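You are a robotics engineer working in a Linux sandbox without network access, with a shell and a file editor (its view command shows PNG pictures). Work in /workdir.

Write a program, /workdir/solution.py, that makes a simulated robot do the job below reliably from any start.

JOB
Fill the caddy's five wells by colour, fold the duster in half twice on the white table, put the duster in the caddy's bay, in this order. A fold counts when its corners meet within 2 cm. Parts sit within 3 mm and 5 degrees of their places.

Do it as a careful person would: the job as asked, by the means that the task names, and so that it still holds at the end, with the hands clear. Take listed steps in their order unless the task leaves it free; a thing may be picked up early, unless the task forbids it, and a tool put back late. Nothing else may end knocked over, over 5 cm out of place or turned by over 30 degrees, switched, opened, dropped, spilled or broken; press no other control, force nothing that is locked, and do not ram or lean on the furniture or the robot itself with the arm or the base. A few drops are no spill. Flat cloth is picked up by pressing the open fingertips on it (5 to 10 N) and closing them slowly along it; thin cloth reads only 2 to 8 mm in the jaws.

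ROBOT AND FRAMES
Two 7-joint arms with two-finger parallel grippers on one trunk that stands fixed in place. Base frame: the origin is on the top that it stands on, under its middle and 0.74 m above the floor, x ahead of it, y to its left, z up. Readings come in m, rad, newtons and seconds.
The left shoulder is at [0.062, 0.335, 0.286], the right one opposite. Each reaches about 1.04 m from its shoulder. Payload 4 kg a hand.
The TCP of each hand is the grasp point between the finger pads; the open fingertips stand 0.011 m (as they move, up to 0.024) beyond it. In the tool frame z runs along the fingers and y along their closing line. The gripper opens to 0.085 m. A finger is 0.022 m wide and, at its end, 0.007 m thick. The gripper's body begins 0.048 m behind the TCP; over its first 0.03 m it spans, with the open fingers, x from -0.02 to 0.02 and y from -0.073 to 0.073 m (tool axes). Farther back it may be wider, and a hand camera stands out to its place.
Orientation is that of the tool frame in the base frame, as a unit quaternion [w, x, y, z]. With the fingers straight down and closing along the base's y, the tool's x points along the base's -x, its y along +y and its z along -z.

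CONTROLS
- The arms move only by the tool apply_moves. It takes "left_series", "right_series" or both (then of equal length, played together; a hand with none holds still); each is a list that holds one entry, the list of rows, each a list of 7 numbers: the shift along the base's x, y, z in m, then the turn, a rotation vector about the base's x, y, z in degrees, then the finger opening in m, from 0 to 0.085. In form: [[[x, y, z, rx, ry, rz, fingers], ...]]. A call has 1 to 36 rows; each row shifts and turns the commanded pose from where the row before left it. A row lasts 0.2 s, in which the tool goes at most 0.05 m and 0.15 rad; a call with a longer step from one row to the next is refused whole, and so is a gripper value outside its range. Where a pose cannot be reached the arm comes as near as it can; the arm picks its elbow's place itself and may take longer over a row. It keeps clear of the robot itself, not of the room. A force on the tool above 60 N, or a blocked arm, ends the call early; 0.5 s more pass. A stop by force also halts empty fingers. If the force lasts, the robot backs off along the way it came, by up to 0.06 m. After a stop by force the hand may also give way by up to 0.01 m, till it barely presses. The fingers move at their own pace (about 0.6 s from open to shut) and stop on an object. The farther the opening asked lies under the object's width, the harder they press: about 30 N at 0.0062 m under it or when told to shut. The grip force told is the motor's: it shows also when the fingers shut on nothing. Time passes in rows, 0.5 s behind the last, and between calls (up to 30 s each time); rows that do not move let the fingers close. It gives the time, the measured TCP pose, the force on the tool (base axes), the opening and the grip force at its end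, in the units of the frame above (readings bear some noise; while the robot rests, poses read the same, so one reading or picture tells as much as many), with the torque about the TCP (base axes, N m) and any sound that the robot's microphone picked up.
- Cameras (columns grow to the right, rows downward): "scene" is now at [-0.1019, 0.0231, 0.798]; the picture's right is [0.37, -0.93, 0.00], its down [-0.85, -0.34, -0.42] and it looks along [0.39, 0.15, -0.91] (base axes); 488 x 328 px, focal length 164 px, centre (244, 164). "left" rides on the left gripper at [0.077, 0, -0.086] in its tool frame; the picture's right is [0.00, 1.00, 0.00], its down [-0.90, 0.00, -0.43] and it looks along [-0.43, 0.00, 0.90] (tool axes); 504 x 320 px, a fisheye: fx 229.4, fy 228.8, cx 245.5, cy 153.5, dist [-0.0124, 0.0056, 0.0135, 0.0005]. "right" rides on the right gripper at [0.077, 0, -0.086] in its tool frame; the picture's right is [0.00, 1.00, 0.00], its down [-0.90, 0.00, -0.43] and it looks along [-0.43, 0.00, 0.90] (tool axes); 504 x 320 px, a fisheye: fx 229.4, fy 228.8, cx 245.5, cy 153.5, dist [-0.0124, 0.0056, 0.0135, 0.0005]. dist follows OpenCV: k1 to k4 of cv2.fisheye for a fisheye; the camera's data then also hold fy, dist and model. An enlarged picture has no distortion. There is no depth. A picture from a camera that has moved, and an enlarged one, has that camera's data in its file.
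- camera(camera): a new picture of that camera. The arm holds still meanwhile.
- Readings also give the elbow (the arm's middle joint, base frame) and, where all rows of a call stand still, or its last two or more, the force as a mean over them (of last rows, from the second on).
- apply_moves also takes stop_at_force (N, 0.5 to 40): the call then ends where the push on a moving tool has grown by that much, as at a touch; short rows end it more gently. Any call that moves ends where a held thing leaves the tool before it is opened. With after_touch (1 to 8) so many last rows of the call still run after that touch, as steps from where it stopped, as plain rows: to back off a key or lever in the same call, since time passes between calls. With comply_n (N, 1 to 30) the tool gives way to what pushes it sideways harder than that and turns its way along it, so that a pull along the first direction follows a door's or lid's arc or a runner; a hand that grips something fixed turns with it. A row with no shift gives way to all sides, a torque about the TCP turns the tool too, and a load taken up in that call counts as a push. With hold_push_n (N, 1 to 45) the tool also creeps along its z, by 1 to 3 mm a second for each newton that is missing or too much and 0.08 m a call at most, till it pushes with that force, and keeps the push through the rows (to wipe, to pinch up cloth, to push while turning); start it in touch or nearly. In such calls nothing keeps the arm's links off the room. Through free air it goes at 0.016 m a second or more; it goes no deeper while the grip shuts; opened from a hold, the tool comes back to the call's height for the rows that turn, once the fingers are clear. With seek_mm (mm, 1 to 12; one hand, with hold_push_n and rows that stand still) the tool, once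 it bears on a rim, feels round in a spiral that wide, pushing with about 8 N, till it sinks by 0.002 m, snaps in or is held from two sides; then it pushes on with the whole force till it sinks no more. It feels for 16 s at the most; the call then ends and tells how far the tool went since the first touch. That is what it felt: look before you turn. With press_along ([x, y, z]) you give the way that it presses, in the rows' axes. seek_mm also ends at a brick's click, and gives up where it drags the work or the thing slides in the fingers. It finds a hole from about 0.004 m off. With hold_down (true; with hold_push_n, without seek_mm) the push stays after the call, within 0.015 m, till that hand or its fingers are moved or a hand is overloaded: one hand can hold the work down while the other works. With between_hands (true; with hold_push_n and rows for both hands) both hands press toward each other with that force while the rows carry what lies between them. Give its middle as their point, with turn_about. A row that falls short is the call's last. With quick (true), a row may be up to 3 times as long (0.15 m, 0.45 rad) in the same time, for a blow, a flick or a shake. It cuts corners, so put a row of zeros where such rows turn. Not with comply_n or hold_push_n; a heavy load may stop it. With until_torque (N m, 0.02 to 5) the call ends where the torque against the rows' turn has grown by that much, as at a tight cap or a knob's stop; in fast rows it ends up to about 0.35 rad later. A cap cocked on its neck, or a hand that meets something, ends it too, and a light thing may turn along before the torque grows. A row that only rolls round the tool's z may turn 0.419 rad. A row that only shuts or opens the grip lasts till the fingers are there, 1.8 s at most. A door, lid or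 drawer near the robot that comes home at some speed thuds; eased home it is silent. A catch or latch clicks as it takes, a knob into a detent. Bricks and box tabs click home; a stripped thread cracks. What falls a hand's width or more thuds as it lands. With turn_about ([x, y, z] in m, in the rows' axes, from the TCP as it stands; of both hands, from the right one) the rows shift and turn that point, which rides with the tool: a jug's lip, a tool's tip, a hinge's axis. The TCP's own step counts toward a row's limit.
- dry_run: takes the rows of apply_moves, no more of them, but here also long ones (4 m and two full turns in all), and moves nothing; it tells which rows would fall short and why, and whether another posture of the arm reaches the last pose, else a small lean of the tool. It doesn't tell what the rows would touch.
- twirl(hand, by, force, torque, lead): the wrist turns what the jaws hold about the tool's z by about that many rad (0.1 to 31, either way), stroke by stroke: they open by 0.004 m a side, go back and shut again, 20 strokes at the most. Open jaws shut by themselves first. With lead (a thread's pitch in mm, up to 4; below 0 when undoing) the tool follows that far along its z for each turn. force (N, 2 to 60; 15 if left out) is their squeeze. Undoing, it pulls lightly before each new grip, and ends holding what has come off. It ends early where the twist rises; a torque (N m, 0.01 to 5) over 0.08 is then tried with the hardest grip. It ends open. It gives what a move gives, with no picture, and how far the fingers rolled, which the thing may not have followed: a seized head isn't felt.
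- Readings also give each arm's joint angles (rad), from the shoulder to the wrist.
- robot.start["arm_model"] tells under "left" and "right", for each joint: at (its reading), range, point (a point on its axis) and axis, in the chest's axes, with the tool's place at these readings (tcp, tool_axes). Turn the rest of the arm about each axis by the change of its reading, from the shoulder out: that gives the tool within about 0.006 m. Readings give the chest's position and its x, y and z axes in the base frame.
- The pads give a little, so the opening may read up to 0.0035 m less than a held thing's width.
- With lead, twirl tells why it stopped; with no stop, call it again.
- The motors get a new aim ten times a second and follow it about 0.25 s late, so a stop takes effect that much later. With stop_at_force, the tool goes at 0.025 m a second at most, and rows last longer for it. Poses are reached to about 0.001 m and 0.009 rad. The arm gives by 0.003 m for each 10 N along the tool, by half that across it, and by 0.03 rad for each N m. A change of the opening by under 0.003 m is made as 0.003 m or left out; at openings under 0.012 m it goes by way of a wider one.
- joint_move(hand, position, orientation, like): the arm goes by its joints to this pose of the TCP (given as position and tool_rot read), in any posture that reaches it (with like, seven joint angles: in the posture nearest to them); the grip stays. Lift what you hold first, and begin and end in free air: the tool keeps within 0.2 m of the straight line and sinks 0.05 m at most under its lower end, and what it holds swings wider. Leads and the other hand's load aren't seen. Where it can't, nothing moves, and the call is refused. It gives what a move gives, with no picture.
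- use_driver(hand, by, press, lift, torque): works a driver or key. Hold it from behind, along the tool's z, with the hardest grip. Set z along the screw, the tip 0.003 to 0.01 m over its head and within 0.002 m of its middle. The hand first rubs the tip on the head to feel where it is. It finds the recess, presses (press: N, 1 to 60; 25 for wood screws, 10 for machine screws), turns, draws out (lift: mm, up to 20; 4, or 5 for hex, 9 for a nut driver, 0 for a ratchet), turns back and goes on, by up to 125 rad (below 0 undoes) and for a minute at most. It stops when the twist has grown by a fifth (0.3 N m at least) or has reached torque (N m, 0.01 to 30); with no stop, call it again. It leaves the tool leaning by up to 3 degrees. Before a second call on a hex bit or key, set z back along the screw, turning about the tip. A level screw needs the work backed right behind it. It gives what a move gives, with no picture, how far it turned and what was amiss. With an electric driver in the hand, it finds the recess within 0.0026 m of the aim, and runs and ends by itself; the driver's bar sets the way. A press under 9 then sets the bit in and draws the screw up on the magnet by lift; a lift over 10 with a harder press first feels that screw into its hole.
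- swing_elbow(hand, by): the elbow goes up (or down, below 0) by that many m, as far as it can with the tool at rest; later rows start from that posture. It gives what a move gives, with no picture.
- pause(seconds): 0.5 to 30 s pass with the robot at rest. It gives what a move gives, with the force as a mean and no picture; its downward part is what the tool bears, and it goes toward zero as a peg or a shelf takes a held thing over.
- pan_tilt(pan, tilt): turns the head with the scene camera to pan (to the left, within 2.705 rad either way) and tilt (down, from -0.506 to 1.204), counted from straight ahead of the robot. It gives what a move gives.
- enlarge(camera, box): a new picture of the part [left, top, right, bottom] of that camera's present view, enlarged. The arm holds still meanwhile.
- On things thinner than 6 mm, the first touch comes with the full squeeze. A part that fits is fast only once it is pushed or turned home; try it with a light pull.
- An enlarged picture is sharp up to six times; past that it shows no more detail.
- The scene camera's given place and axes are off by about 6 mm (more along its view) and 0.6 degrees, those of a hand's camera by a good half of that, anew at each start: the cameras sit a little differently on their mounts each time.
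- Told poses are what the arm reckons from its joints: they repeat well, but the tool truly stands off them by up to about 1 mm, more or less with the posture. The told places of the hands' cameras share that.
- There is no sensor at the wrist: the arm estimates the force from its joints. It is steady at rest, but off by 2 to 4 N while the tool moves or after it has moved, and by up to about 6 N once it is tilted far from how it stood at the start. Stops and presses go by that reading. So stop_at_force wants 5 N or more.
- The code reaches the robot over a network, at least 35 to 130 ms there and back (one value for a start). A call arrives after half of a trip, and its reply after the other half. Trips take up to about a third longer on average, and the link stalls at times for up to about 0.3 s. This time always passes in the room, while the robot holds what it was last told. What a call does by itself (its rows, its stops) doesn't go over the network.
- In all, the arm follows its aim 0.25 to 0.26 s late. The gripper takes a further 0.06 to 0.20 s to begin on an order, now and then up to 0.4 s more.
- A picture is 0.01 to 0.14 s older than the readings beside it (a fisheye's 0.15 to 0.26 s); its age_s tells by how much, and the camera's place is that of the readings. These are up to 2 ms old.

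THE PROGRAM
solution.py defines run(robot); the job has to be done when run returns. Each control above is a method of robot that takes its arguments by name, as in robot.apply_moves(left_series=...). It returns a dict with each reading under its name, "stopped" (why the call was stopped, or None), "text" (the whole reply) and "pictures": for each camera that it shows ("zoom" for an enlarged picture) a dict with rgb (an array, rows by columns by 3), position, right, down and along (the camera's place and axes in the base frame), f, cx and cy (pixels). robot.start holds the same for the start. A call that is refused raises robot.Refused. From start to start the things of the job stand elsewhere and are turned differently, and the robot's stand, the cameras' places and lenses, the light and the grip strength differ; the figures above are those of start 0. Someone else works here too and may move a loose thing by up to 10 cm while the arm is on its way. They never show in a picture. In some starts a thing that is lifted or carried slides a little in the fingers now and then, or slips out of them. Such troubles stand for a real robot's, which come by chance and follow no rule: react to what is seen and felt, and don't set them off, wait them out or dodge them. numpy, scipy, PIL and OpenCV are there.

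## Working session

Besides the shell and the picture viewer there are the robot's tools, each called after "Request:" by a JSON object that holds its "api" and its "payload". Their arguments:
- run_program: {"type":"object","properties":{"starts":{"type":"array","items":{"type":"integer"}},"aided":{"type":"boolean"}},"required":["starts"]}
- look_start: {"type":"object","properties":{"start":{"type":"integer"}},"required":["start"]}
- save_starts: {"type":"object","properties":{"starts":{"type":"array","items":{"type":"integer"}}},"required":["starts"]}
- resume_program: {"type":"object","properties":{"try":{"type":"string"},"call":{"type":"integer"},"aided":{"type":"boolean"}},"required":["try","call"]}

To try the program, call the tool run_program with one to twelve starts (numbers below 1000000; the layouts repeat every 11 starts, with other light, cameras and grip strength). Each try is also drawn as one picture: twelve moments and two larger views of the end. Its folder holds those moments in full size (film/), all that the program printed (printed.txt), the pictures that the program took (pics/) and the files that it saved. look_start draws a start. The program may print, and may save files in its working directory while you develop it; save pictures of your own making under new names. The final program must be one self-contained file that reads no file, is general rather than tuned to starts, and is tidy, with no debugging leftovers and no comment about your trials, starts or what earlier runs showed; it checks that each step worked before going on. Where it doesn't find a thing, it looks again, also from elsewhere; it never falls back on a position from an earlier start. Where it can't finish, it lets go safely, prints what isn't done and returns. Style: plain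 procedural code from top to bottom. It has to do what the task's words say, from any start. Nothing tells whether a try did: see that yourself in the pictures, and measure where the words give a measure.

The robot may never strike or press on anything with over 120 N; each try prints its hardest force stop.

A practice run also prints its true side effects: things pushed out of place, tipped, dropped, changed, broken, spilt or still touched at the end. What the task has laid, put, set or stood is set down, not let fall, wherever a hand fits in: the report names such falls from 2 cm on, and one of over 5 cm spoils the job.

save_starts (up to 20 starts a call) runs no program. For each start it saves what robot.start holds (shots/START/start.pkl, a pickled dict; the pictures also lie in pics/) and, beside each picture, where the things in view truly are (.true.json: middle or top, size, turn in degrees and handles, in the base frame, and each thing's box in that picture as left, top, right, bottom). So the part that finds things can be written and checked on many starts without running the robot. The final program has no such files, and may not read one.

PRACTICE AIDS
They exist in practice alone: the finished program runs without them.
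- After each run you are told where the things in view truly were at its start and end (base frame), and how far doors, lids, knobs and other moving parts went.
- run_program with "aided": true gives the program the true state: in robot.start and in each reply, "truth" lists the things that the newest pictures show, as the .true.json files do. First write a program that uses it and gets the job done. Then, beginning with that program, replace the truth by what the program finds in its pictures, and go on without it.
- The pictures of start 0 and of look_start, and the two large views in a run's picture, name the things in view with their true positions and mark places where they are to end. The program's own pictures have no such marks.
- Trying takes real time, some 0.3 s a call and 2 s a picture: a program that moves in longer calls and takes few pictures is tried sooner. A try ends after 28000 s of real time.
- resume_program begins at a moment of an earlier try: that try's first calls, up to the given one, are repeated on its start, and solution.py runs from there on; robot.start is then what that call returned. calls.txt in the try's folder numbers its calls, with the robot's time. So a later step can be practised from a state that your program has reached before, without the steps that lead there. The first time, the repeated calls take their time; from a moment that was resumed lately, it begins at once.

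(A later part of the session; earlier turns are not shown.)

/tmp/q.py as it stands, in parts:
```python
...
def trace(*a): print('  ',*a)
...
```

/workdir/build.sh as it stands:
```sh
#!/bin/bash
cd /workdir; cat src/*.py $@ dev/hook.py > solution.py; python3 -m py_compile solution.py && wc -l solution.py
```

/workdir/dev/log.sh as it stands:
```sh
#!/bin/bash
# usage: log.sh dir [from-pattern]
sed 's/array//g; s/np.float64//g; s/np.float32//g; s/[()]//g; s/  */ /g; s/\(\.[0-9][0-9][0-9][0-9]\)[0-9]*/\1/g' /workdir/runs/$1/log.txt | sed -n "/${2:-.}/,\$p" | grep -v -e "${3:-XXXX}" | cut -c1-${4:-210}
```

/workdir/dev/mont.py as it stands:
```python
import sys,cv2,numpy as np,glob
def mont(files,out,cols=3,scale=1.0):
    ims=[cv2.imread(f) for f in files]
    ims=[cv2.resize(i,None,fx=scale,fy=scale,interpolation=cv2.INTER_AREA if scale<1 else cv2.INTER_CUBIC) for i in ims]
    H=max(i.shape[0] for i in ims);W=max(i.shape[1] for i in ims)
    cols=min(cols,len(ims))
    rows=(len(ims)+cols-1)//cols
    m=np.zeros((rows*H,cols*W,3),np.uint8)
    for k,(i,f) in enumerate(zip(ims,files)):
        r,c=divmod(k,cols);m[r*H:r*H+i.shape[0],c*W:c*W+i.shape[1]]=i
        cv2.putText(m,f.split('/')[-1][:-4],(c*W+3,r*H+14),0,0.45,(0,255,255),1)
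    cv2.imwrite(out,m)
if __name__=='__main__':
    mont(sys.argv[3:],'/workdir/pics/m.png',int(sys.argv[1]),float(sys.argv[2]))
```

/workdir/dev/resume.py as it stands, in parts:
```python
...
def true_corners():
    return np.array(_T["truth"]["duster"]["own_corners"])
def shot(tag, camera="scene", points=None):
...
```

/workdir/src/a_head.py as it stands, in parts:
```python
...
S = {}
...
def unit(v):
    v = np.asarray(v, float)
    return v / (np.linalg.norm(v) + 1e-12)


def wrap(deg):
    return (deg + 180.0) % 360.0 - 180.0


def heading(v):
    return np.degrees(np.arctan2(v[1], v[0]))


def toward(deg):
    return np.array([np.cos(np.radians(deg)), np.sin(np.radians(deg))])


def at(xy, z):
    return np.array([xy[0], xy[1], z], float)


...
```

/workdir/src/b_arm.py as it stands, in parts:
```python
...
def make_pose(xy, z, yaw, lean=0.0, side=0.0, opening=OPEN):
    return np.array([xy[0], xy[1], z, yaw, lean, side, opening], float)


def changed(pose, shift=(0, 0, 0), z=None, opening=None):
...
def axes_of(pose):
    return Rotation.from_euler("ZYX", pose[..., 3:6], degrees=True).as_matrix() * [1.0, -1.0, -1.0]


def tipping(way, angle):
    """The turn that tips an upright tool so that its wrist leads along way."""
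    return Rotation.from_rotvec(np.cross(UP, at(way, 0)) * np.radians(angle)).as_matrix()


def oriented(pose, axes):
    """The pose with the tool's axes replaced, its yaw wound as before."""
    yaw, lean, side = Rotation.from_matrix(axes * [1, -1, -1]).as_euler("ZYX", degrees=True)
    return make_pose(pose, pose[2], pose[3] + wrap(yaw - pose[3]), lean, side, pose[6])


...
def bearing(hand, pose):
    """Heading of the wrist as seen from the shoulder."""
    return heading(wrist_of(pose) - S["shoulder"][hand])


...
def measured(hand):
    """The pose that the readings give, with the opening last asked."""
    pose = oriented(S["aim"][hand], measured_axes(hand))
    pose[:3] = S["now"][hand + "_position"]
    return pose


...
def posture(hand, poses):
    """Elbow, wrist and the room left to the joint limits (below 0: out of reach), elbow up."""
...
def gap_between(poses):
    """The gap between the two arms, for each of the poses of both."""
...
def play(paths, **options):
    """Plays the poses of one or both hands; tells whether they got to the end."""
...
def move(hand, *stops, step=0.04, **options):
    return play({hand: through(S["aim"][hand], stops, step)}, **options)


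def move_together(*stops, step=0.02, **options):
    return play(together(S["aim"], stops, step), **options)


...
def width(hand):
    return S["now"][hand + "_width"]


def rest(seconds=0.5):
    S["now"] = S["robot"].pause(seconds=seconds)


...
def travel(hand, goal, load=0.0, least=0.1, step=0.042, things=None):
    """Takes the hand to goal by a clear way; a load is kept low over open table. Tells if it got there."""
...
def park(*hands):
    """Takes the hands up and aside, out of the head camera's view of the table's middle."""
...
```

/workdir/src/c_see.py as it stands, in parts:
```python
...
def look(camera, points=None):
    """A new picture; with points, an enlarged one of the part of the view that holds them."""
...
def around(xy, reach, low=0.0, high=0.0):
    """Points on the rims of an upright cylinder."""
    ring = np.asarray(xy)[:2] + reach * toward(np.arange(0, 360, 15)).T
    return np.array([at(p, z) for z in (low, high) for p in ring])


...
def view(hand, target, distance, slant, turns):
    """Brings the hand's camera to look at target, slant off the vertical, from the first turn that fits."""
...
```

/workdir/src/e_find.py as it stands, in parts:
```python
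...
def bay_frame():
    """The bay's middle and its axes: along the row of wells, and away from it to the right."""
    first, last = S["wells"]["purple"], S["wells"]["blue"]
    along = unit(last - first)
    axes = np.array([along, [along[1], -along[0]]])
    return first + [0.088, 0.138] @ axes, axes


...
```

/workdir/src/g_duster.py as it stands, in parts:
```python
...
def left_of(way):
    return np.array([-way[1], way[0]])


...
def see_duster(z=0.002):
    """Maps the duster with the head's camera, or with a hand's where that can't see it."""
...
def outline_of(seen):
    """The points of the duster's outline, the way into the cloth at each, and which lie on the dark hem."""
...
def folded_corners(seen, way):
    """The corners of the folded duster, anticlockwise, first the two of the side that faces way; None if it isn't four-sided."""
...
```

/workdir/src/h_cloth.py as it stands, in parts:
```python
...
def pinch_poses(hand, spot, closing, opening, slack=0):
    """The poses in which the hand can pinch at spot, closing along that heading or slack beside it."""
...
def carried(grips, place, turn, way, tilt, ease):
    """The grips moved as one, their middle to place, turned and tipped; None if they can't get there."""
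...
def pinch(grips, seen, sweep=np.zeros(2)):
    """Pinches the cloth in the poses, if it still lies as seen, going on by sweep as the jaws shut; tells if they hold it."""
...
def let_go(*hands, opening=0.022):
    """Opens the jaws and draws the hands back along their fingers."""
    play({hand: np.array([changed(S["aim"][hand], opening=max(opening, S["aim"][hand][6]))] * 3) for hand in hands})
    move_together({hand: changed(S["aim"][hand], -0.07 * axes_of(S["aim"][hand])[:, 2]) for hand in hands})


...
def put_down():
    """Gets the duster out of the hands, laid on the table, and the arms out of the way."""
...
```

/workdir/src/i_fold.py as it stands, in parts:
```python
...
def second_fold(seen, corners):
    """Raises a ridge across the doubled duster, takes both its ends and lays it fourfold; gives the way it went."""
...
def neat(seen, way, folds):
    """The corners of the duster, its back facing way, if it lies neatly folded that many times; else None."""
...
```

View /workdir/pics/m.png

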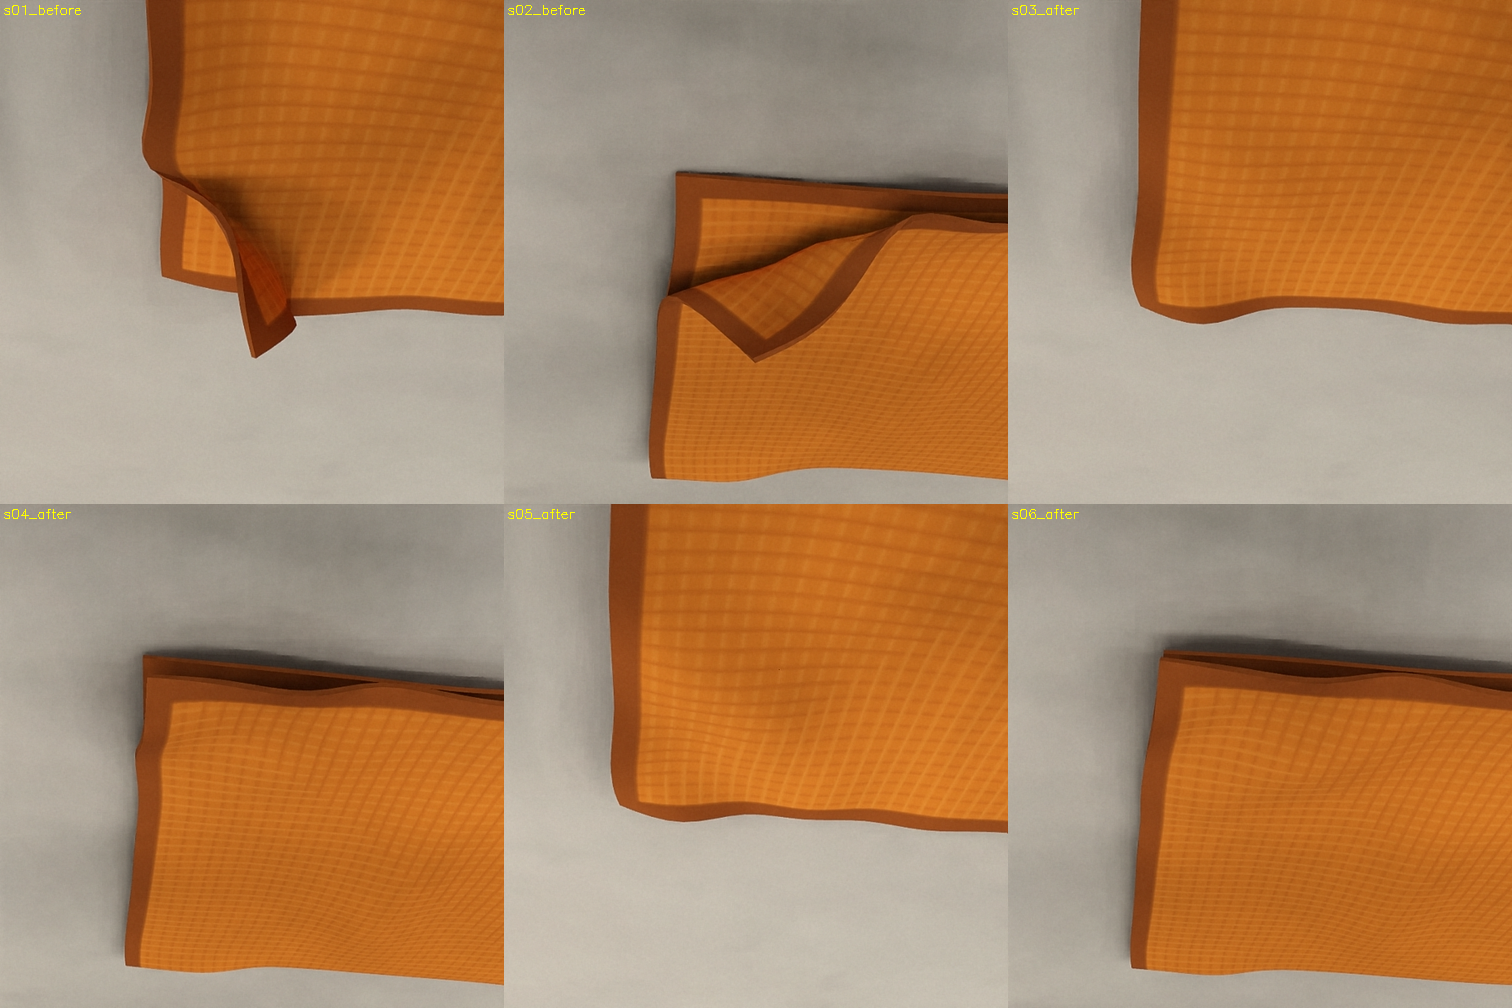

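```bash
cd /workdir && cat > dev/c2.py <<'E'
def spans():
    look("scene"); c = true_corners(); d = np.linalg.norm(c[:, None] - c, axis=2)
    return (c * 1000).round().astype(int).tolist(), int(d.max() * 1000)
def experiment():
    way = np.array([0.0, 1.0]); hand = "left"
    variants = eval(open("/workdir/dev/param.txt").read())
    if variants[0] == "fold":
        put_down(); seen = see_duster(0.005); second_fold(seen, neat(seen, np.array([-1.0, 0]), 1)); variants = variants[1:]
    for kind, inset, w in variants:
        put_down(); seen = see_duster(0.008); corners = folded_corners(seen, way)
        k = np.argmin(corners @ [1, -1])
        if kind in ("across", "along"):
            out = unit(corners[k] - corners[k - 2]); spot = corners[k] - inset * out; length = 0.22; lay = toward(135)
        elif kind == "side":
            out = left_of(unit(corners[k] - corners[k - 3])); spot = (corners[k] + corners[k - 3]) / 2 - inset * out; length = 0.155; lay = toward(180)
        else:
            out = left_of(unit(corners[k - 1] - corners[k])); spot = (corners[k] + corners[k - 1]) / 2 - inset * out; length = 0.155; lay = toward(90)
        end = np.array([0.33, -0.03]) + lay * length / 2
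        pose = min(pinch_poses(hand, spot, heading(out) + 90 * (kind in ("across", "edgewise")), w), key=lambda p: abs(p[3] - bearing(hand, p)))
        pinch({hand: pose}, seen); trace("VARIANT", kind, inset, w, spans())
        g = {hand: pose}
        move(hand, changed(S["aim"][hand], (*(-0.05 * out), length + 0.025)), step=0.015); rest(); trace("hang", width(hand), spans())
        shot("hang", "scene", around(measured(hand)[:2], 0.13, 0.03, 0.2))
        stops = [carried(g, at(end + lay * a * length, z * length + 0.036), wrap(heading(lay) - heading(out)), lay, t, 20) for a, z, t in ((-1.3, 1.06, 0), (-1.15, 0.9, 0), (-0.7, 0.6, 10), (-0.3, 0.15, 20), (0, 0, 20))]
        move_together(*stops, step=0.018); let_go(hand)
    put_down(); see_duster(0.008)
E
./build.sh dev/resume.py dev/c2.py; echo 041_start4/end.pkl > dev/states.txt; echo "['fold']+[('across',0.02,0.04)]*2" > dev/param.txt
```

```text
2127 solution.py
```

Request:
{"api": "resume_program", "payload": {"try": "041_start4", "call": 303, "aided": true}}

```text
start 4: the program crashed; ended at 631 s after 64 calls; force stops 0; side effects: none; picture: runs/042_start4/film.png
truly, at the start (base frame, m): glue stick middle [0.225, -0.04, 0.046], turned -166.0 degrees; oil bottle middle [0.364, 0.069, 0.044], turned -101.0 degrees; nozzle tube middle [0.066, -0.2, 0.031], turned 100.0 degrees; paste bottle middle [0.392, -0.232, 0.035], turned -137.0 degrees; grease pot middle [0.186, 0.043, 0.025], turned 23.0 degrees; duster middle [0.295, 0.25, 0.021], its own corners [[0.33, 0.265, 0.001], [0.254, 0.355, 0.001], [0.351, 0.279, 0.001], [0.233, 0.133, 0.001]], 24% lying open; white table top [0.14, 0.25, 0.0], turned -90.0 degrees; caddy's bay top [0.323, 0.575, 0.004], turned -90.0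 degrees; care caddy middle [0.29, 0.575, 0.011], turned 90.0 degrees
truly, at the end (base frame, m): glue stick middle [0.189, 0.484, 0.05], turned -10.0 degrees; oil bottle middle [0.189, 0.527, 0.048], turned -32.0 degrees; nozzle tube middle [0.189, 0.569, 0.035], turned 159.0 degrees; paste bottle middle [0.188, 0.609, 0.039], turned -48.0 degrees; grease pot middle [0.188, 0.655, 0.029], turned 134.0 degrees; duster middle [0.315, -0.014, 0.014], its own corners [[0.363, -0.054, 0.001], [0.39, -0.086, 0.001], [0.395, -0.082, 0.003], [0.354, -0.067, 0.001]], 22% lying open; white table top [0.14, 0.25, 0.0], turned -90.0 degrees; caddy's bay top [0.325, 0.573, 0.004], turned -90.0 degrees; care caddy middle [0.293, 0.573, 0.011], turned 90.0 degrees
Traceback (most recent call last):
  File "solution.py", line 2124, in run
    _run(_Robot(robot))
    ~~~~^^^^^^^^^^^^^^^
  File "solution.py", line 2037, in run
    experiment()
    ~~~~~~~~~~^^
  File "solution.py", line 2050, in experiment
    k = np.argmin(corners @ [1, -1])
                  ~~~~~~~~^~~~~~~~~
TypeError: unsupported operand type(s) for @: 'NoneType' and 'list'
```

```bash
cd /workdir && dev/log.sh 042_start4 . unmoved | grep -v -e shot -e '^ \['; python3 dev/mont.py 6 0.5 $(ls runs/042_start4/s*_*.png | head -12)
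```

```text
[303 502s] restored /workdir/runs/041_start4/end.pkl
[308 510s] NOTE ['left hand out of reach, approached as far as the arm can: row 6 row 6: joint 6 at its end 1 is at the shoulder; short by 0.02 m and 0.0 rad']
[311 513s] TRUE 1 seen [[390, 160, 1], [386, -153, 1], [391, -153, 5], [393, 161, 6]] 0.52 dist [6, 6, 313, 313, 314, 314]
[311 513s] neat 1 [0.3131 0.1507 0.3102 0.1563] 0.5111
[311 513s] plan 0.0287 0.5352 [0. 1.] [0.315 0.0725] {'right': [178.7773, 10. , 0. ], 'left': [-1.2227, 7. , 0. ]}
[319 529s] pinched ['right', 0.0266, 0.0044]
[325 546s] ridge 0.004 0.0044
[330 558s] laid True [0.004, 0.0044]
[337 567s] NOTE ['right hand out of reach, approached as far as the arm can: row 3 row 3: joint 6 at its end 1 is at the shoulder; short by 0.015 m and 0.0 rad']
[340 575s] NOTE ['right hand out of reach, approached as far as the arm can: row 1 row 1: joint 6 at its end 1 is at the shoulder; short by 0.026 m and 0.0 rad']
[343 586s] TRUE 2 seen [[384, -84, 3], [390, -79, 4], [399, -72, 8], [388, -73, 1]] 0.27 dist [7, 8, 12, 12, 13, 20]
[351 605s] pinched ['left', 0.0273, 0.0064]
[352 605s] VARIANT across 0.02 0.04 [[382, -79, 3], [385, -74, 4], [394, -65, 9], [386, -68, 2]], 19
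[355 610s] hang 0.0036 [[289, 7, 77], [326, -27, 80], [337, -28, 89], [261, 43, 53]], 110
[367 631s] TRUE 4 seen [[363, -54, 1], [390, -86, 1], [395, -82, 3], [354, -67, 1]] 0.22 dist [7, 16, 41, 42, 43, 44]
[367 631s] END wall 526.8378 cpu 1.5276
```

View /workdir/pics/m.png

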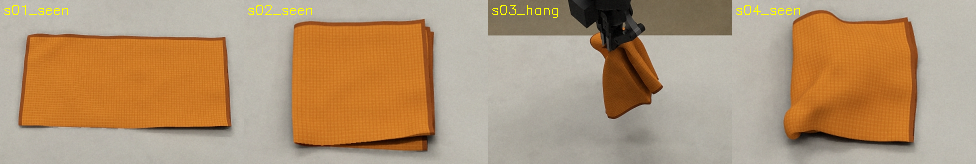

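```bash
cd /workdir && cat > dev/c2.py <<'E'
def spans():
    look("scene"); c = true_corners(); d = np.linalg.norm(c[:, None] - c, axis=2)
    return ((c - c[0] * [1, 1, 0]) * 1000).round().astype(int).tolist(), int(d.max() * 1000)
def experiment():
    way = np.array([0.0, 1.0]); hand = "left"
    variants = eval(open("/workdir/dev/param.txt").read())
    for kind, inset, w, mode in variants:
        put_down(); seen = see_duster(0.008); corners = folded_corners(seen, way)
        if corners is None: return
        k = np.argmin(corners @ [1, -1]); length = 0.155
        if kind == "side":
            out = left_of(unit(corners[k] - corners[k - 3])); spot = (corners[k] + corners[k - 3]) / 2; lay = toward(180)
        else:
            out = left_of(unit(corners[k - 1] - corners[k])); spot = (corners[k] + corners[k - 1]) / 2; lay = toward(90)
        o = outline_of(seen)[0]; near = (np.abs((o - spot) @ left_of(out)) < 0.012) & ((o - spot) @ out > -0.03); spot = o[near].mean(0) - inset * out
        end = np.array([0.33, -0.03]) + lay * length / 2
        pose = min(pinch_poses(hand, spot, heading(out) + 90 * (kind == "edgewise"), w), key=lambda p: abs(p[3] - bearing(hand, p)))
        pinch({hand: pose}, seen); trace("VARIANT", kind, inset, w, mode, spans())
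        g = {hand: pose}; turn = wrap(heading(lay) - heading(out))
        if mode == "low":
            m = bay_frame()[0]
            stops = [carried(g, at(xy, z), turn, lay, t, 20) for xy, z, t in ((spot + 0.02 * out, 0.04, 20), (m - 0.16 * lay, 0.04, 35), (m - 0.125 * lay, 0.06, 35), (m - 0.04 * lay, 0.06, 35), (m + 0.02 * lay, 0.042, 35), (m + 0.078 * lay, 0.04, 35))]
            move_together(*stops, step=0.018); trace("end", width(hand), spans()); let_go(hand); trace("bay", spans())
            view(hand, at(m, 0), 0.33, 10, (0, 30, -30, 60, -60)); shot("bay", hand, around(m, 0.15)); return
        move(hand, changed(S["aim"][hand], (*(-0.04 * out), length + 0.025)), step=0.015); rest(); trace("hang", width(hand), spans())
        shot("hang", "scene", around(measured(hand)[:2], 0.13, 0.03, 0.2))
        stops = [carried(g, at(end + lay * a, z), turn, lay, t, 20) for a, z, t in ((-0.18, 0.2, 0), (-0.165, 0.176, 0), (-0.12, 0.14, 10), (-0.07, 0.086, 28), (-0.035, 0.046, 35), (0, 0.036, 35))]
        move_together(*stops, step=0.018); let_go(hand); trace("laid", spans())
    put_down(); see_duster(0.008)
E
./build.sh dev/resume.py dev/c2.py; echo 042_start4/at343.pkl > dev/states.txt; echo "[('straddle',0.003,0.026,'hang')]*2" > dev/param.txt
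```

```text
2130 solution.py
```

Request:
{"api": "resume_program", "payload": {"try": "042_start4", "call": 343, "aided": true}}

```text
start 4: the program ran to its end; ended at 674 s after 55 calls; force stops 0; side effects: none; picture: runs/043_start4/film.png
truly, at the start (base frame, m): glue stick middle [0.225, -0.04, 0.046], turned -166.0 degrees; oil bottle middle [0.364, 0.069, 0.044], turned -101.0 degrees; nozzle tube middle [0.066, -0.2, 0.031], turned 100.0 degrees; paste bottle middle [0.392, -0.232, 0.035], turned -137.0 degrees; grease pot middle [0.186, 0.043, 0.025], turned 23.0 degrees; duster middle [0.295, 0.25, 0.021], its own corners [[0.33, 0.265, 0.001], [0.254, 0.355, 0.001], [0.351, 0.279, 0.001], [0.233, 0.133, 0.001]], 24% lying open; white table top [0.14, 0.25, 0.0], turned -90.0 degrees; caddy's bay top [0.323, 0.575, 0.004], turned -90.0 degrees; care caddy middle [0.29, 0.575, 0.011], turned 90.0 degrees
truly, at the end (base frame, m): glue stick middle [0.189, 0.484, 0.05], turned -10.0 degrees; oil bottle middle [0.189, 0.527, 0.048], turned -32.0 degrees; nozzle tube middle [0.189, 0.569, 0.035], turned 159.0 degrees; paste bottle middle [0.188, 0.609, 0.039], turned -48.0 degrees; grease pot middle [0.188, 0.655, 0.029], turned 134.0 degrees; duster middle [0.316, 0.018, 0.004], its own corners [[0.381, -0.065, 0.004], [0.387, -0.06, 0.004], [0.395, -0.052, 0.008], [0.385, -0.055, 0.001]], 28% lying open; white table top [0.14, 0.25, 0.0], turned -90.0 degrees; caddy's bay top [0.325, 0.573, 0.004], turned -90.0 degrees; care caddy middle [0.293, 0.573, 0.011], turned 90.0 degrees
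```

```bash
cd /workdir && echo "[('side',0.006,0.036,'hang')]*2" > dev/param.txt
```

```text
(no output)
```

Request:
{"api": "resume_program", "payload": {"try": "042_start4", "call": 343, "aided": true}}

```text
start 4: the program ran to its end; ended at 670 s after 55 calls; force stops 0; side effects: none; picture: runs/044_start4/film.png
truly, at the start (base frame, m): glue stick middle [0.225, -0.04, 0.046], turned -166.0 degrees; oil bottle middle [0.364, 0.069, 0.044], turned -101.0 degrees; nozzle tube middle [0.066, -0.2, 0.031], turned 100.0 degrees; paste bottle middle [0.392, -0.232, 0.035], turned -137.0 degrees; grease pot middle [0.186, 0.043, 0.025], turned 23.0 degrees; duster middle [0.295, 0.25, 0.021], its own corners [[0.33, 0.265, 0.001], [0.254, 0.355, 0.001], [0.351, 0.279, 0.001], [0.233, 0.133, 0.001]], 24% lying open; white table top [0.14, 0.25, 0.0], turned -90.0 degrees; caddy's bay top [0.323, 0.575, 0.004], turned -90.0 degrees; care caddy middle [0.29, 0.575, 0.011], turned 90.0 degrees
truly, at the end (base frame, m): glue stick middle [0.189, 0.484, 0.05], turned -10.0 degrees; oil bottle middle [0.189, 0.527, 0.048], turned -32.0 degrees; nozzle tube middle [0.189, 0.569, 0.035], turned 159.0 degrees; paste bottle middle [0.188, 0.609, 0.039], turned -48.0 degrees; grease pot middle [0.188, 0.655, 0.029], turned 134.0 degrees; duster middle [0.324, -0.025, 0.006], its own corners [[0.387, -0.105, 0.002], [0.394, -0.106, 0.004], [0.402, -0.101, 0.003], [0.368, -0.094, 0.001]], 26% lying open; white table top [0.14, 0.25, 0.0], turned -90.0 degrees; caddy's bay top [0.325, 0.573, 0.004], turned -90.0 degrees; care caddy middle [0.293, 0.573, 0.011], turned 90.0 degrees
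```

```bash
cd /workdir && echo "[('straddle',0.003,0.026,'low')]" > dev/param.txt
```

```text
(no output)
```

Request:
{"api": "resume_program", "payload": {"try": "042_start4", "call": 343, "aided": true}}

```text
start 4: the program ran to its end; ended at 619 s after 24 calls; force stops 0; side effects: none; picture: runs/045_start4/film.png
truly, at the start (base frame, m): glue stick middle [0.225, -0.04, 0.046], turned -166.0 degrees; oil bottle middle [0.364, 0.069, 0.044], turned -101.0 degrees; nozzle tube middle [0.066, -0.2, 0.031], turned 100.0 degrees; paste bottle middle [0.392, -0.232, 0.035], turned -137.0 degrees; grease pot middle [0.186, 0.043, 0.025], turned 23.0 degrees; duster middle [0.295, 0.25, 0.021], its own corners [[0.33, 0.265, 0.001], [0.254, 0.355, 0.001], [0.351, 0.279, 0.001], [0.233, 0.133, 0.001]], 24% lying open; white table top [0.14, 0.25, 0.0], turned -90.0 degrees; caddy's bay top [0.323, 0.575, 0.004], turned -90.0 degrees; care caddy middle [0.29, 0.575, 0.011], turned 90.0 degrees
truly, at the end (base frame, m): glue stick middle [0.189, 0.484, 0.05], turned -10.0 degrees; oil bottle middle [0.189, 0.527, 0.048], turned -32.0 degrees; nozzle tube middle [0.189, 0.569, 0.035], turned 159.0 degrees; paste bottle middle [0.188, 0.609, 0.039], turned -48.0 degrees; grease pot middle [0.188, 0.655, 0.029], turned 134.0 degrees; duster middle [0.316, 0.009, 0.004], its own corners [[0.382, -0.075, 0.004], [0.388, -0.07, 0.005], [0.396, -0.06, 0.009], [0.387, -0.064, 0.001]], 28% lying open; white table top [0.14, 0.25, 0.0], turned -90.0 degrees; caddy's bay top [0.325, 0.573, 0.004], turned -90.0 degrees; care caddy middle [0.293, 0.573, 0.011], turned 90.0 degrees
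```

```bash
cd /workdir && for r in 043 044 045; do dev/log.sh ${r}_start4 . unmoved | grep -v -e shot -e '^ \[' -e TRUE -e NOTE -e restored -e END; done; python3 dev/mont.py 5 0.55 runs/04[345]_start4/s*_*.png
```

```text
[356 603s] pinched ['left', 0.0274, 0.0]
[357 603s] VARIANT straddle 0.003 0.026 hang [[0, 0, 4], [7, 5, 4], [15, 12, 8], [5, 10, 1]], 19
[360 607s] hang 0.0 [[0, 0, 4], [7, 5, 4], [15, 12, 8], [5, 10, 1]], 19
[365 617s] laid [[0, 0, 4], [7, 5, 4], [15, 13, 8], [5, 11, 1]], 20
[381 647s] pinched ['left', 0.0277, 0.0]
[382 647s] VARIANT straddle 0.003 0.026 hang [[0, 0, 4], [6, 5, 4], [15, 13, 9], [5, 10, 1]], 20
[385 651s] hang 0.0 [[0, 0, 4], [7, 5, 4], [15, 13, 8], [5, 10, 1]], 20
[390 661s] laid [[0, 0, 4], [6, 5, 4], [14, 13, 8], [4, 10, 1]], 19
[356 599s] pinched ['left', 0.0285, 0.0084]
[357 599s] VARIANT side 0.006 0.036 hang [[0, 0, 4], [7, 5, 4], [11, 10, 7], [4, 11, 1]], 15
[360 604s] hang 0.0028 [[0, 0, 21], [18, 6, 22], [28, 13, 22], [-23, 1, 18]], 52
[365 612s] laid [[0, 0, 1], [8, -1, 2], [16, 5, 1], [-20, 10, 1]], 36
[381 644s] pinched ['left', 0.0276, 0.0028]
[382 644s] VARIANT side 0.006 0.036 hang [[0, 0, 2], [7, -1, 4], [14, 4, 3], [-19, 11, 1]], 33
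[383 645s] STOP apply_moves stopped in row 3 left hand: the held thing left the tool; the commanded pose is now the measured one
[385 646s] hang 0.0 [[0, 0, 2], [7, -1, 4], [15, 4, 3], [-19, 11, 1]], 34
[390 656s] laid [[0, 0, 2], [7, -1, 4], [15, 4, 3], [-19, 11, 1]], 34
[356 603s] pinched ['left', 0.0273, 0.0]
[357 603s] VARIANT straddle 0.003 0.026 low [[0, 0, 4], [6, 5, 4], [15, 12, 8], [5, 10, 1]], 19
[360 612s] end 0.0 [[0, 0, 4], [6, 5, 5], [14, 15, 9], [5, 11, 1]], 21
[363 615s] bay [[0, 0, 4], [6, 5, 5], [14, 15, 9], [5, 11, 1]], 21
```

View /workdir/pics/m.png

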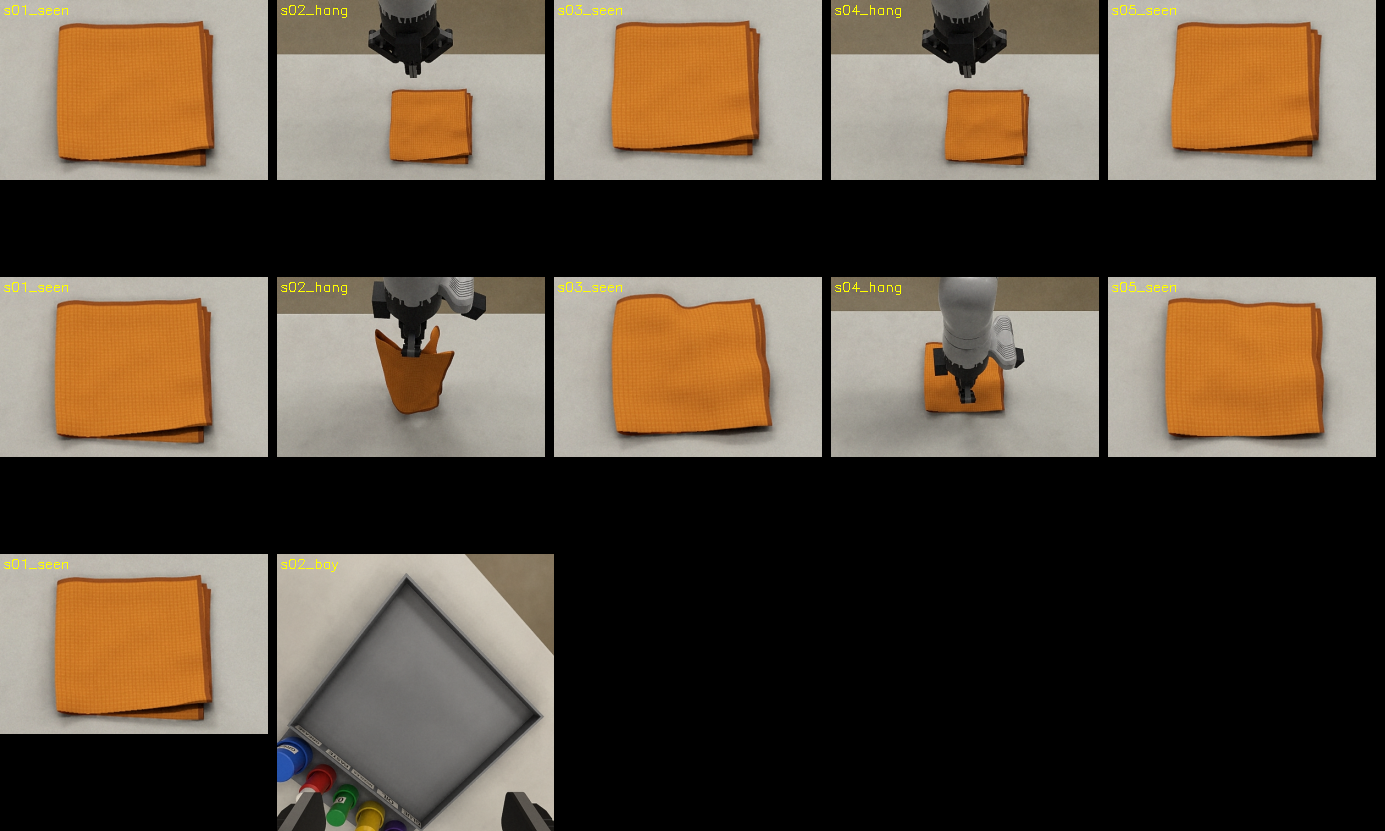

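```bash
cd /workdir && cat > dev/c2.py <<'E'
def spans():
    look("scene"); c = true_corners(); d = np.linalg.norm(c[:, None] - c, axis=2)
    return ((c - c[0] * [1, 1, 0]) * 1000).round().astype(int).tolist(), int(d.max() * 1000)
def experiment():
    way = np.array([0.0, 1.0]); hand = "left"; far = "right"
    for h, z, tilt, mode in eval(open("/workdir/dev/param.txt").read()):
        put_down(); seen = see_duster(0.008); corners = folded_corners(seen, way)
        if corners is None: return
        k = np.argmin(corners @ [1, -1]); length = 0.155
        along = unit(corners[k - 1] - corners[k]); out = left_of(along); lay = toward(90); diag = unit(along - out)
        F = min(pinch_poses(far, corners[k] + 0.018 * diag, heading(diag) + 90, 0.036), key=lambda p: abs(p[3] - heading(-diag)))
        if not pinch({far: F}, seen): continue
        up = changed(S["aim"][far], z=0.025 + h); move(far, up, step=0.008); trace("lifted", F, width(far), spans())
        N = make_pose(corners[k] + 0.074 * along, z, heading(along), opening=0.036); N = oriented(N, tipping(out, tilt) @ axes_of(N))
        trace("gap", gap_between({hand: N, far: up}), posture(hand, N)[2])
        travel(hand, changed(N, -0.07 * axes_of(N)[:, 2])); rest(); shot("near", hand, around(N, 0.09, 0, 0.06))
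        move(hand, N, step=0.008); rest(); shot("in", hand, around(N, 0.05, 0.01, 0.06))
        play({hand: np.array([changed(N, opening=o) for o in np.linspace(N[6], 0, 5)])}); rest(); trace("clamp", width(hand), spans())
        let_go(far, opening=0.03); park(far); trace("alone", spans())
        g = {hand: N}; turn = wrap(heading(lay) - heading(out)); end = np.array([0.33, -0.03]) + lay * length / 2
        move_together(carried(g, at(N[:2] - 0.04 * out, length + 0.025), 0, out, -tilt, 20), step=0.015); rest(); trace("hang", width(hand), spans())
        shot("hang", "scene", around(measured(hand)[:2], 0.13, 0.03, 0.2))
        stops = [carried(g, at(end + lay * a, zz), turn, lay, t - tilt, 20) for a, zz, t in ((-0.18, 0.2, 0), (-0.165, 0.176, 0), (-0.12, 0.14, 10), (-0.07, 0.086, 30), (-0.035, 0.046, 45), (0, 0.036, 45))]
        move_together(*stops, step=0.018); let_go(hand); trace("laid", spans())
    put_down(); see_duster(0.008)
E
./build.sh dev/resume.py dev/c2.py; echo "[(0.07,0.04,50,'hang')]*2" > dev/param.txt
```

```text
2126 solution.py
```

Request:
{"api": "resume_program", "payload": {"try": "042_start4", "call": 343, "aided": true}}

```text
start 4: the program ran to its end; ended at 735 s after 87 calls; force stops 0; side effects: none; picture: runs/046_start4/film.png
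truly, at the start (base frame, m): glue stick middle [0.225, -0.04, 0.046], turned -166.0 degrees; oil bottle middle [0.364, 0.069, 0.044], turned -101.0 degrees; nozzle tube middle [0.066, -0.2, 0.031], turned 100.0 degrees; paste bottle middle [0.392, -0.232, 0.035], turned -137.0 degrees; grease pot middle [0.186, 0.043, 0.025], turned 23.0 degrees; duster middle [0.295, 0.25, 0.021], its own corners [[0.33, 0.265, 0.001], [0.254, 0.355, 0.001], [0.351, 0.279, 0.001], [0.233, 0.133, 0.001]], 24% lying open; white table top [0.14, 0.25, 0.0], turned -90.0 degrees; caddy's bay top [0.323, 0.575, 0.004], turned -90.0 degrees; care caddy middle [0.29, 0.575, 0.011], turned 90.0 degrees
truly, at the end (base frame, m): glue stick middle [0.189, 0.484, 0.05], turned -10.0 degrees; oil bottle middle [0.189, 0.527, 0.048], turned -32.0 degrees; nozzle tube middle [0.189, 0.569, 0.035], turned 159.0 degrees; paste bottle middle [0.188, 0.609, 0.039], turned -48.0 degrees; grease pot middle [0.188, 0.655, 0.029], turned 134.0 degrees; duster middle [0.311, -0.024, 0.008], its own corners [[0.374, -0.1, 0.001], [0.373, -0.104, 0.003], [0.383, -0.105, 0.005], [0.375, -0.071, 0.001]], 25% lying open; white table top [0.14, 0.25, 0.0], turned -90.0 degrees; caddy's bay top [0.325, 0.573, 0.004], turned -90.0 degrees; care caddy middle [0.293, 0.573, 0.011], turned 90.0 degrees
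```

```bash
cd /workdir && for r in 046; do dev/log.sh ${r}_start4 . unmoved | grep -v -e shot -e '^ \[' -e TRUE -e restored -e END; done; python3 dev/mont.py 5 0.55 runs/046_start4/s*_*.png
```

```text
[356 604s] pinched ['right', 0.027, 0.004]
[358 607s] lifted [ 0.2495 0.0643 0.025 136.1876 0. 0. 0.036 ] 0.0024 [[0, 0, 5], [2, 5, 6], [9, 12, 10], [4, 10, 3]], 15
[358 607s] gap [0.0161] [-0.0227]
[368 628s] clamp 0.0044 [[0, 0, 4], [1, 4, 6], [9, 15, 10], [4, 11, 2]], 18
[373 638s] alone [[0, 0, 4], [1, 4, 6], [8, 13, 10], [4, 11, 2]], 16
[376 642s] hang 0.004 [[0, 0, 19], [2, -4, 21], [14, -19, 28], [-5, 11, 29]], 35
[381 651s] laid [[0, 0, 1], [1, -8, 3], [9, -5, 5], [-2, 39, 1]], 47
[397 679s] pinched ['right', 0.0266, 0.0048]
[399 681s] lifted [ 0.2447 0.0411 0.025 135.9266 0. 0. 0.036 ] 0.004 [[0, 0, 1], [2, -6, 3], [8, -2, 5], [-2, 38, 1]], 44
[399 681s] gap [0.0154] [-0.0283]
[409 703s] clamp 0.0048 [[0, 0, 1], [2, -5, 3], [8, -3, 5], [0, 39, 1]], 44
[414 713s] alone [[0, 0, 1], [3, -5, 3], [9, -3, 5], [1, 38, 1]], 43
[417 717s] hang 0.0044 [[0, 0, 19], [1, -7, 19], [12, -19, 26], [-2, 15, 30]], 36
[422 726s] laid [[0, 0, 1], [-1, -4, 3], [9, -5, 5], [1, 29, 1]], 35
```

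View /workdir/pics/m.png

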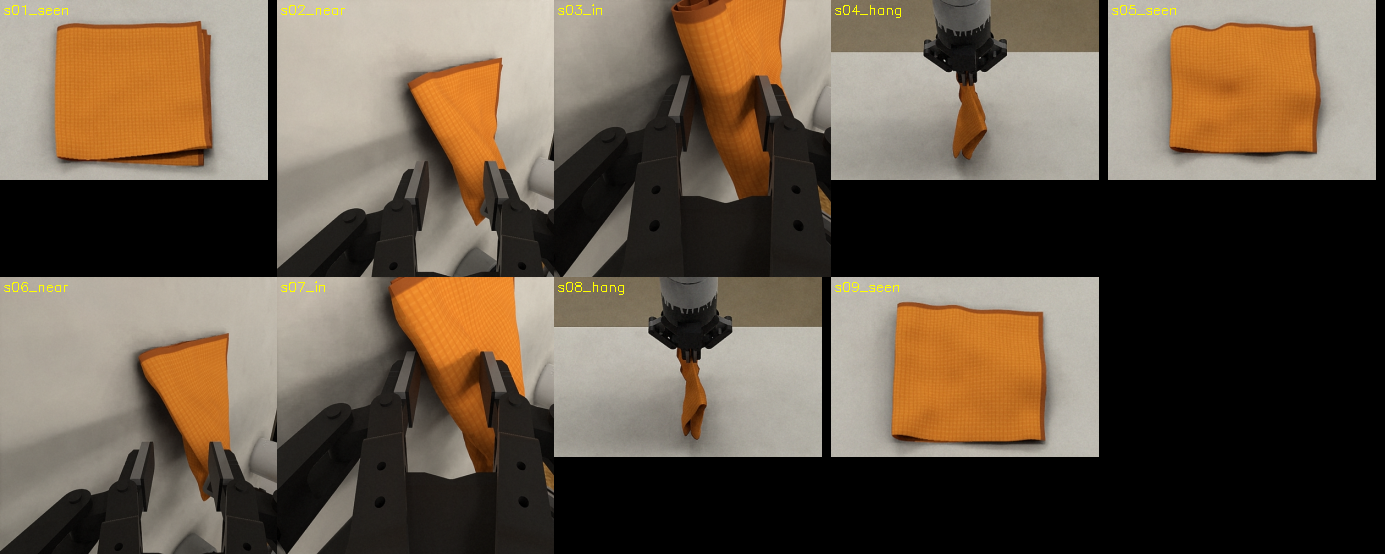

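```bash
cd /workdir && cat > dev/c2.py <<'E'
def spans():
    look("left" if measured("left")[1] > 0.4 else "scene"); c = true_corners(); d = np.linalg.norm(c[:, None] - c, axis=2)
    return ((c - c[0] * [1, 1, 0]) * 1000).round().astype(int).tolist(), int(d.max() * 1000), c[0]
def experiment():
    hand = "left"; lay = toward(90); m = bay_frame()[0]; g = {hand: S["aim"][hand].copy()}; tilt = 50
    profile = eval(open("/workdir/dev/param.txt").read())
    stops = [carried(g, at(m + lay * a, z), 0, lay, t - tilt, 30) for a, z, t in profile]
    move_together(*stops, step=0.018); trace("end", width(hand), spans(), S["now"]["left_force"]); let_go(hand)
    view(hand, at(m, 0), 0.33, 10, (0, 30, -30, 60, -60)); trace("bay", spans()); shot("bay", hand, around(m, 0.15))
E
./build.sh dev/resume.py dev/c2.py; echo adopt 046_start4 > dev/states.txt; echo "[(-0.17,0.04,50),(-0.135,0.058,50),(-0.02,0.058,50),(0.03,0.045,50),(0.07,0.042,50)]" > dev/param.txt
```

```text
2110 solution.py
```

Request:
{"api": "resume_program", "payload": {"try": "046_start4", "call": 373, "aided": true}}

```text
start 4: the program ran to its end; ended at 654 s after 10 calls; force stops 0; side effects: none; picture: runs/047_start4/film.png
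truly, at the start (base frame, m): glue stick middle [0.225, -0.04, 0.046], turned -166.0 degrees; oil bottle middle [0.364, 0.069, 0.044], turned -101.0 degrees; nozzle tube middle [0.066, -0.2, 0.031], turned 100.0 degrees; paste bottle middle [0.392, -0.232, 0.035], turned -137.0 degrees; grease pot middle [0.186, 0.043, 0.025], turned 23.0 degrees; duster middle [0.295, 0.25, 0.021], its own corners [[0.33, 0.265, 0.001], [0.254, 0.355, 0.001], [0.351, 0.279, 0.001], [0.233, 0.133, 0.001]], 24% lying open; white table top [0.14, 0.25, 0.0], turned -90.0 degrees; caddy's bay top [0.323, 0.575, 0.004], turned -90.0 degrees; care caddy middle [0.29, 0.575, 0.011], turned 90.0 degrees
truly, at the end (base frame, m): glue stick middle [0.189, 0.484, 0.05], turned -10.0 degrees; oil bottle middle [0.189, 0.527, 0.048], turned -32.0 degrees; nozzle tube middle [0.189, 0.569, 0.035], turned 159.0 degrees; paste bottle middle [0.188, 0.609, 0.039], turned -48.0 degrees; grease pot middle [0.188, 0.655, 0.029], turned 134.0 degrees; duster middle [0.306, 0.575, 0.008], its own corners [[0.378, 0.497, 0.008], [0.38, 0.499, 0.009], [0.384, 0.503, 0.012], [0.382, 0.506, 0.006]], 26% lying open; white table top [0.14, 0.25, 0.0], turned -90.0 degrees; caddy's bay top [0.325, 0.573, 0.004], turned -90.0 degrees; care caddy middle [0.293, 0.573, 0.011], turned 90.0 degrees
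```

```bash
cd /workdir && echo "[(-0.53,0.2,10),(-0.3,0.2,10),(-0.135,0.2,20),(-0.135,0.172,20),(-0.05,0.165,30),(0.0,0.12,40),(0.035,0.065,50),(0.07,0.042,50)]" > dev/param.txt
```

```text
(no output)
```

Request:
{"api": "resume_program", "payload": {"try": "046_start4", "call": 373, "aided": true}}

```text
start 4: the program ran to its end; ended at 657 s after 11 calls; force stops 0; side effects: none; picture: runs/048_start4/film.png
truly, at the start (base frame, m): glue stick middle [0.225, -0.04, 0.046], turned -166.0 degrees; oil bottle middle [0.364, 0.069, 0.044], turned -101.0 degrees; nozzle tube middle [0.066, -0.2, 0.031], turned 100.0 degrees; paste bottle middle [0.392, -0.232, 0.035], turned -137.0 degrees; grease pot middle [0.186, 0.043, 0.025], turned 23.0 degrees; duster middle [0.295, 0.25, 0.021], its own corners [[0.33, 0.265, 0.001], [0.254, 0.355, 0.001], [0.351, 0.279, 0.001], [0.233, 0.133, 0.001]], 24% lying open; white table top [0.14, 0.25, 0.0], turned -90.0 degrees; caddy's bay top [0.323, 0.575, 0.004], turned -90.0 degrees; care caddy middle [0.29, 0.575, 0.011], turned 90.0 degrees
truly, at the end (base frame, m): glue stick middle [0.189, 0.484, 0.05], turned -10.0 degrees; oil bottle middle [0.189, 0.527, 0.048], turned -32.0 degrees; nozzle tube middle [0.189, 0.569, 0.035], turned 159.0 degrees; paste bottle middle [0.188, 0.609, 0.039], turned -48.0 degrees; grease pot middle [0.188, 0.655, 0.029], turned 134.0 degrees; duster middle [0.31, 0.55, 0.011], its own corners [[0.383, 0.472, 0.007], [0.385, 0.474, 0.008], [0.389, 0.477, 0.009], [0.349, 0.521, 0.005]], 26% lying open; white table top [0.14, 0.25, 0.0], turned -90.0 degrees; caddy's bay top [0.325, 0.573, 0.004], turned -90.0 degrees; care caddy middle [0.293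, 0.573, 0.011], turned 90.0 degrees
```

```bash
cd /workdir && for r in 047 048; do dev/log.sh ${r}_start4 . unmoved | grep -v -e shot -e '^ \[' -e TRUE -e restored -e END; done; python3 dev/mont.py 5 0.7 runs/04[78]_start4/s*_*.png runs/010_start10/pics/$(ls runs/010_start10/pics | grep scene.png | sed -n 2p)
```

```text
[3 647s] end 0.0044 [[0, 0, 8], [2, 2, 9], [6, 6, 13], [4, 10, 6]], 10, [0.378, 0.497, 0.008] [0.1, 0.2, 1.1]
[9 654s] bay [[0, 0, 8], [2, 2, 9], [6, 6, 12], [4, 9, 6]], 10, [0.378, 0.497, 0.008]
[3 650s] NOTE ['left hand out of reach, approached as far as the arm can: row 22 row 22: joint 6, 7 at its end 1 is at the shoulder; short by 0.012 m and 0.035 rad']
[4 650s] end 0.004 [[0, 0, 7], [2, 2, 7], [6, 5, 9], [-37, 47, 5]], 60, [0.384, 0.472, 0.007] [-0.3, -0.4, 0.6]
[6 652s] NOTE ['left hand out of reach, approached as far as the arm can: row 1 row 1: joint 6, 7 at its end 1 is at the shoulder; short by 0.01 m and 0.0 rad']
[10 656s] bay [[0, 0, 7], [2, 2, 8], [6, 5, 9], [-34, 49, 5]], 59, [0.383, 0.472, 0.007]
```

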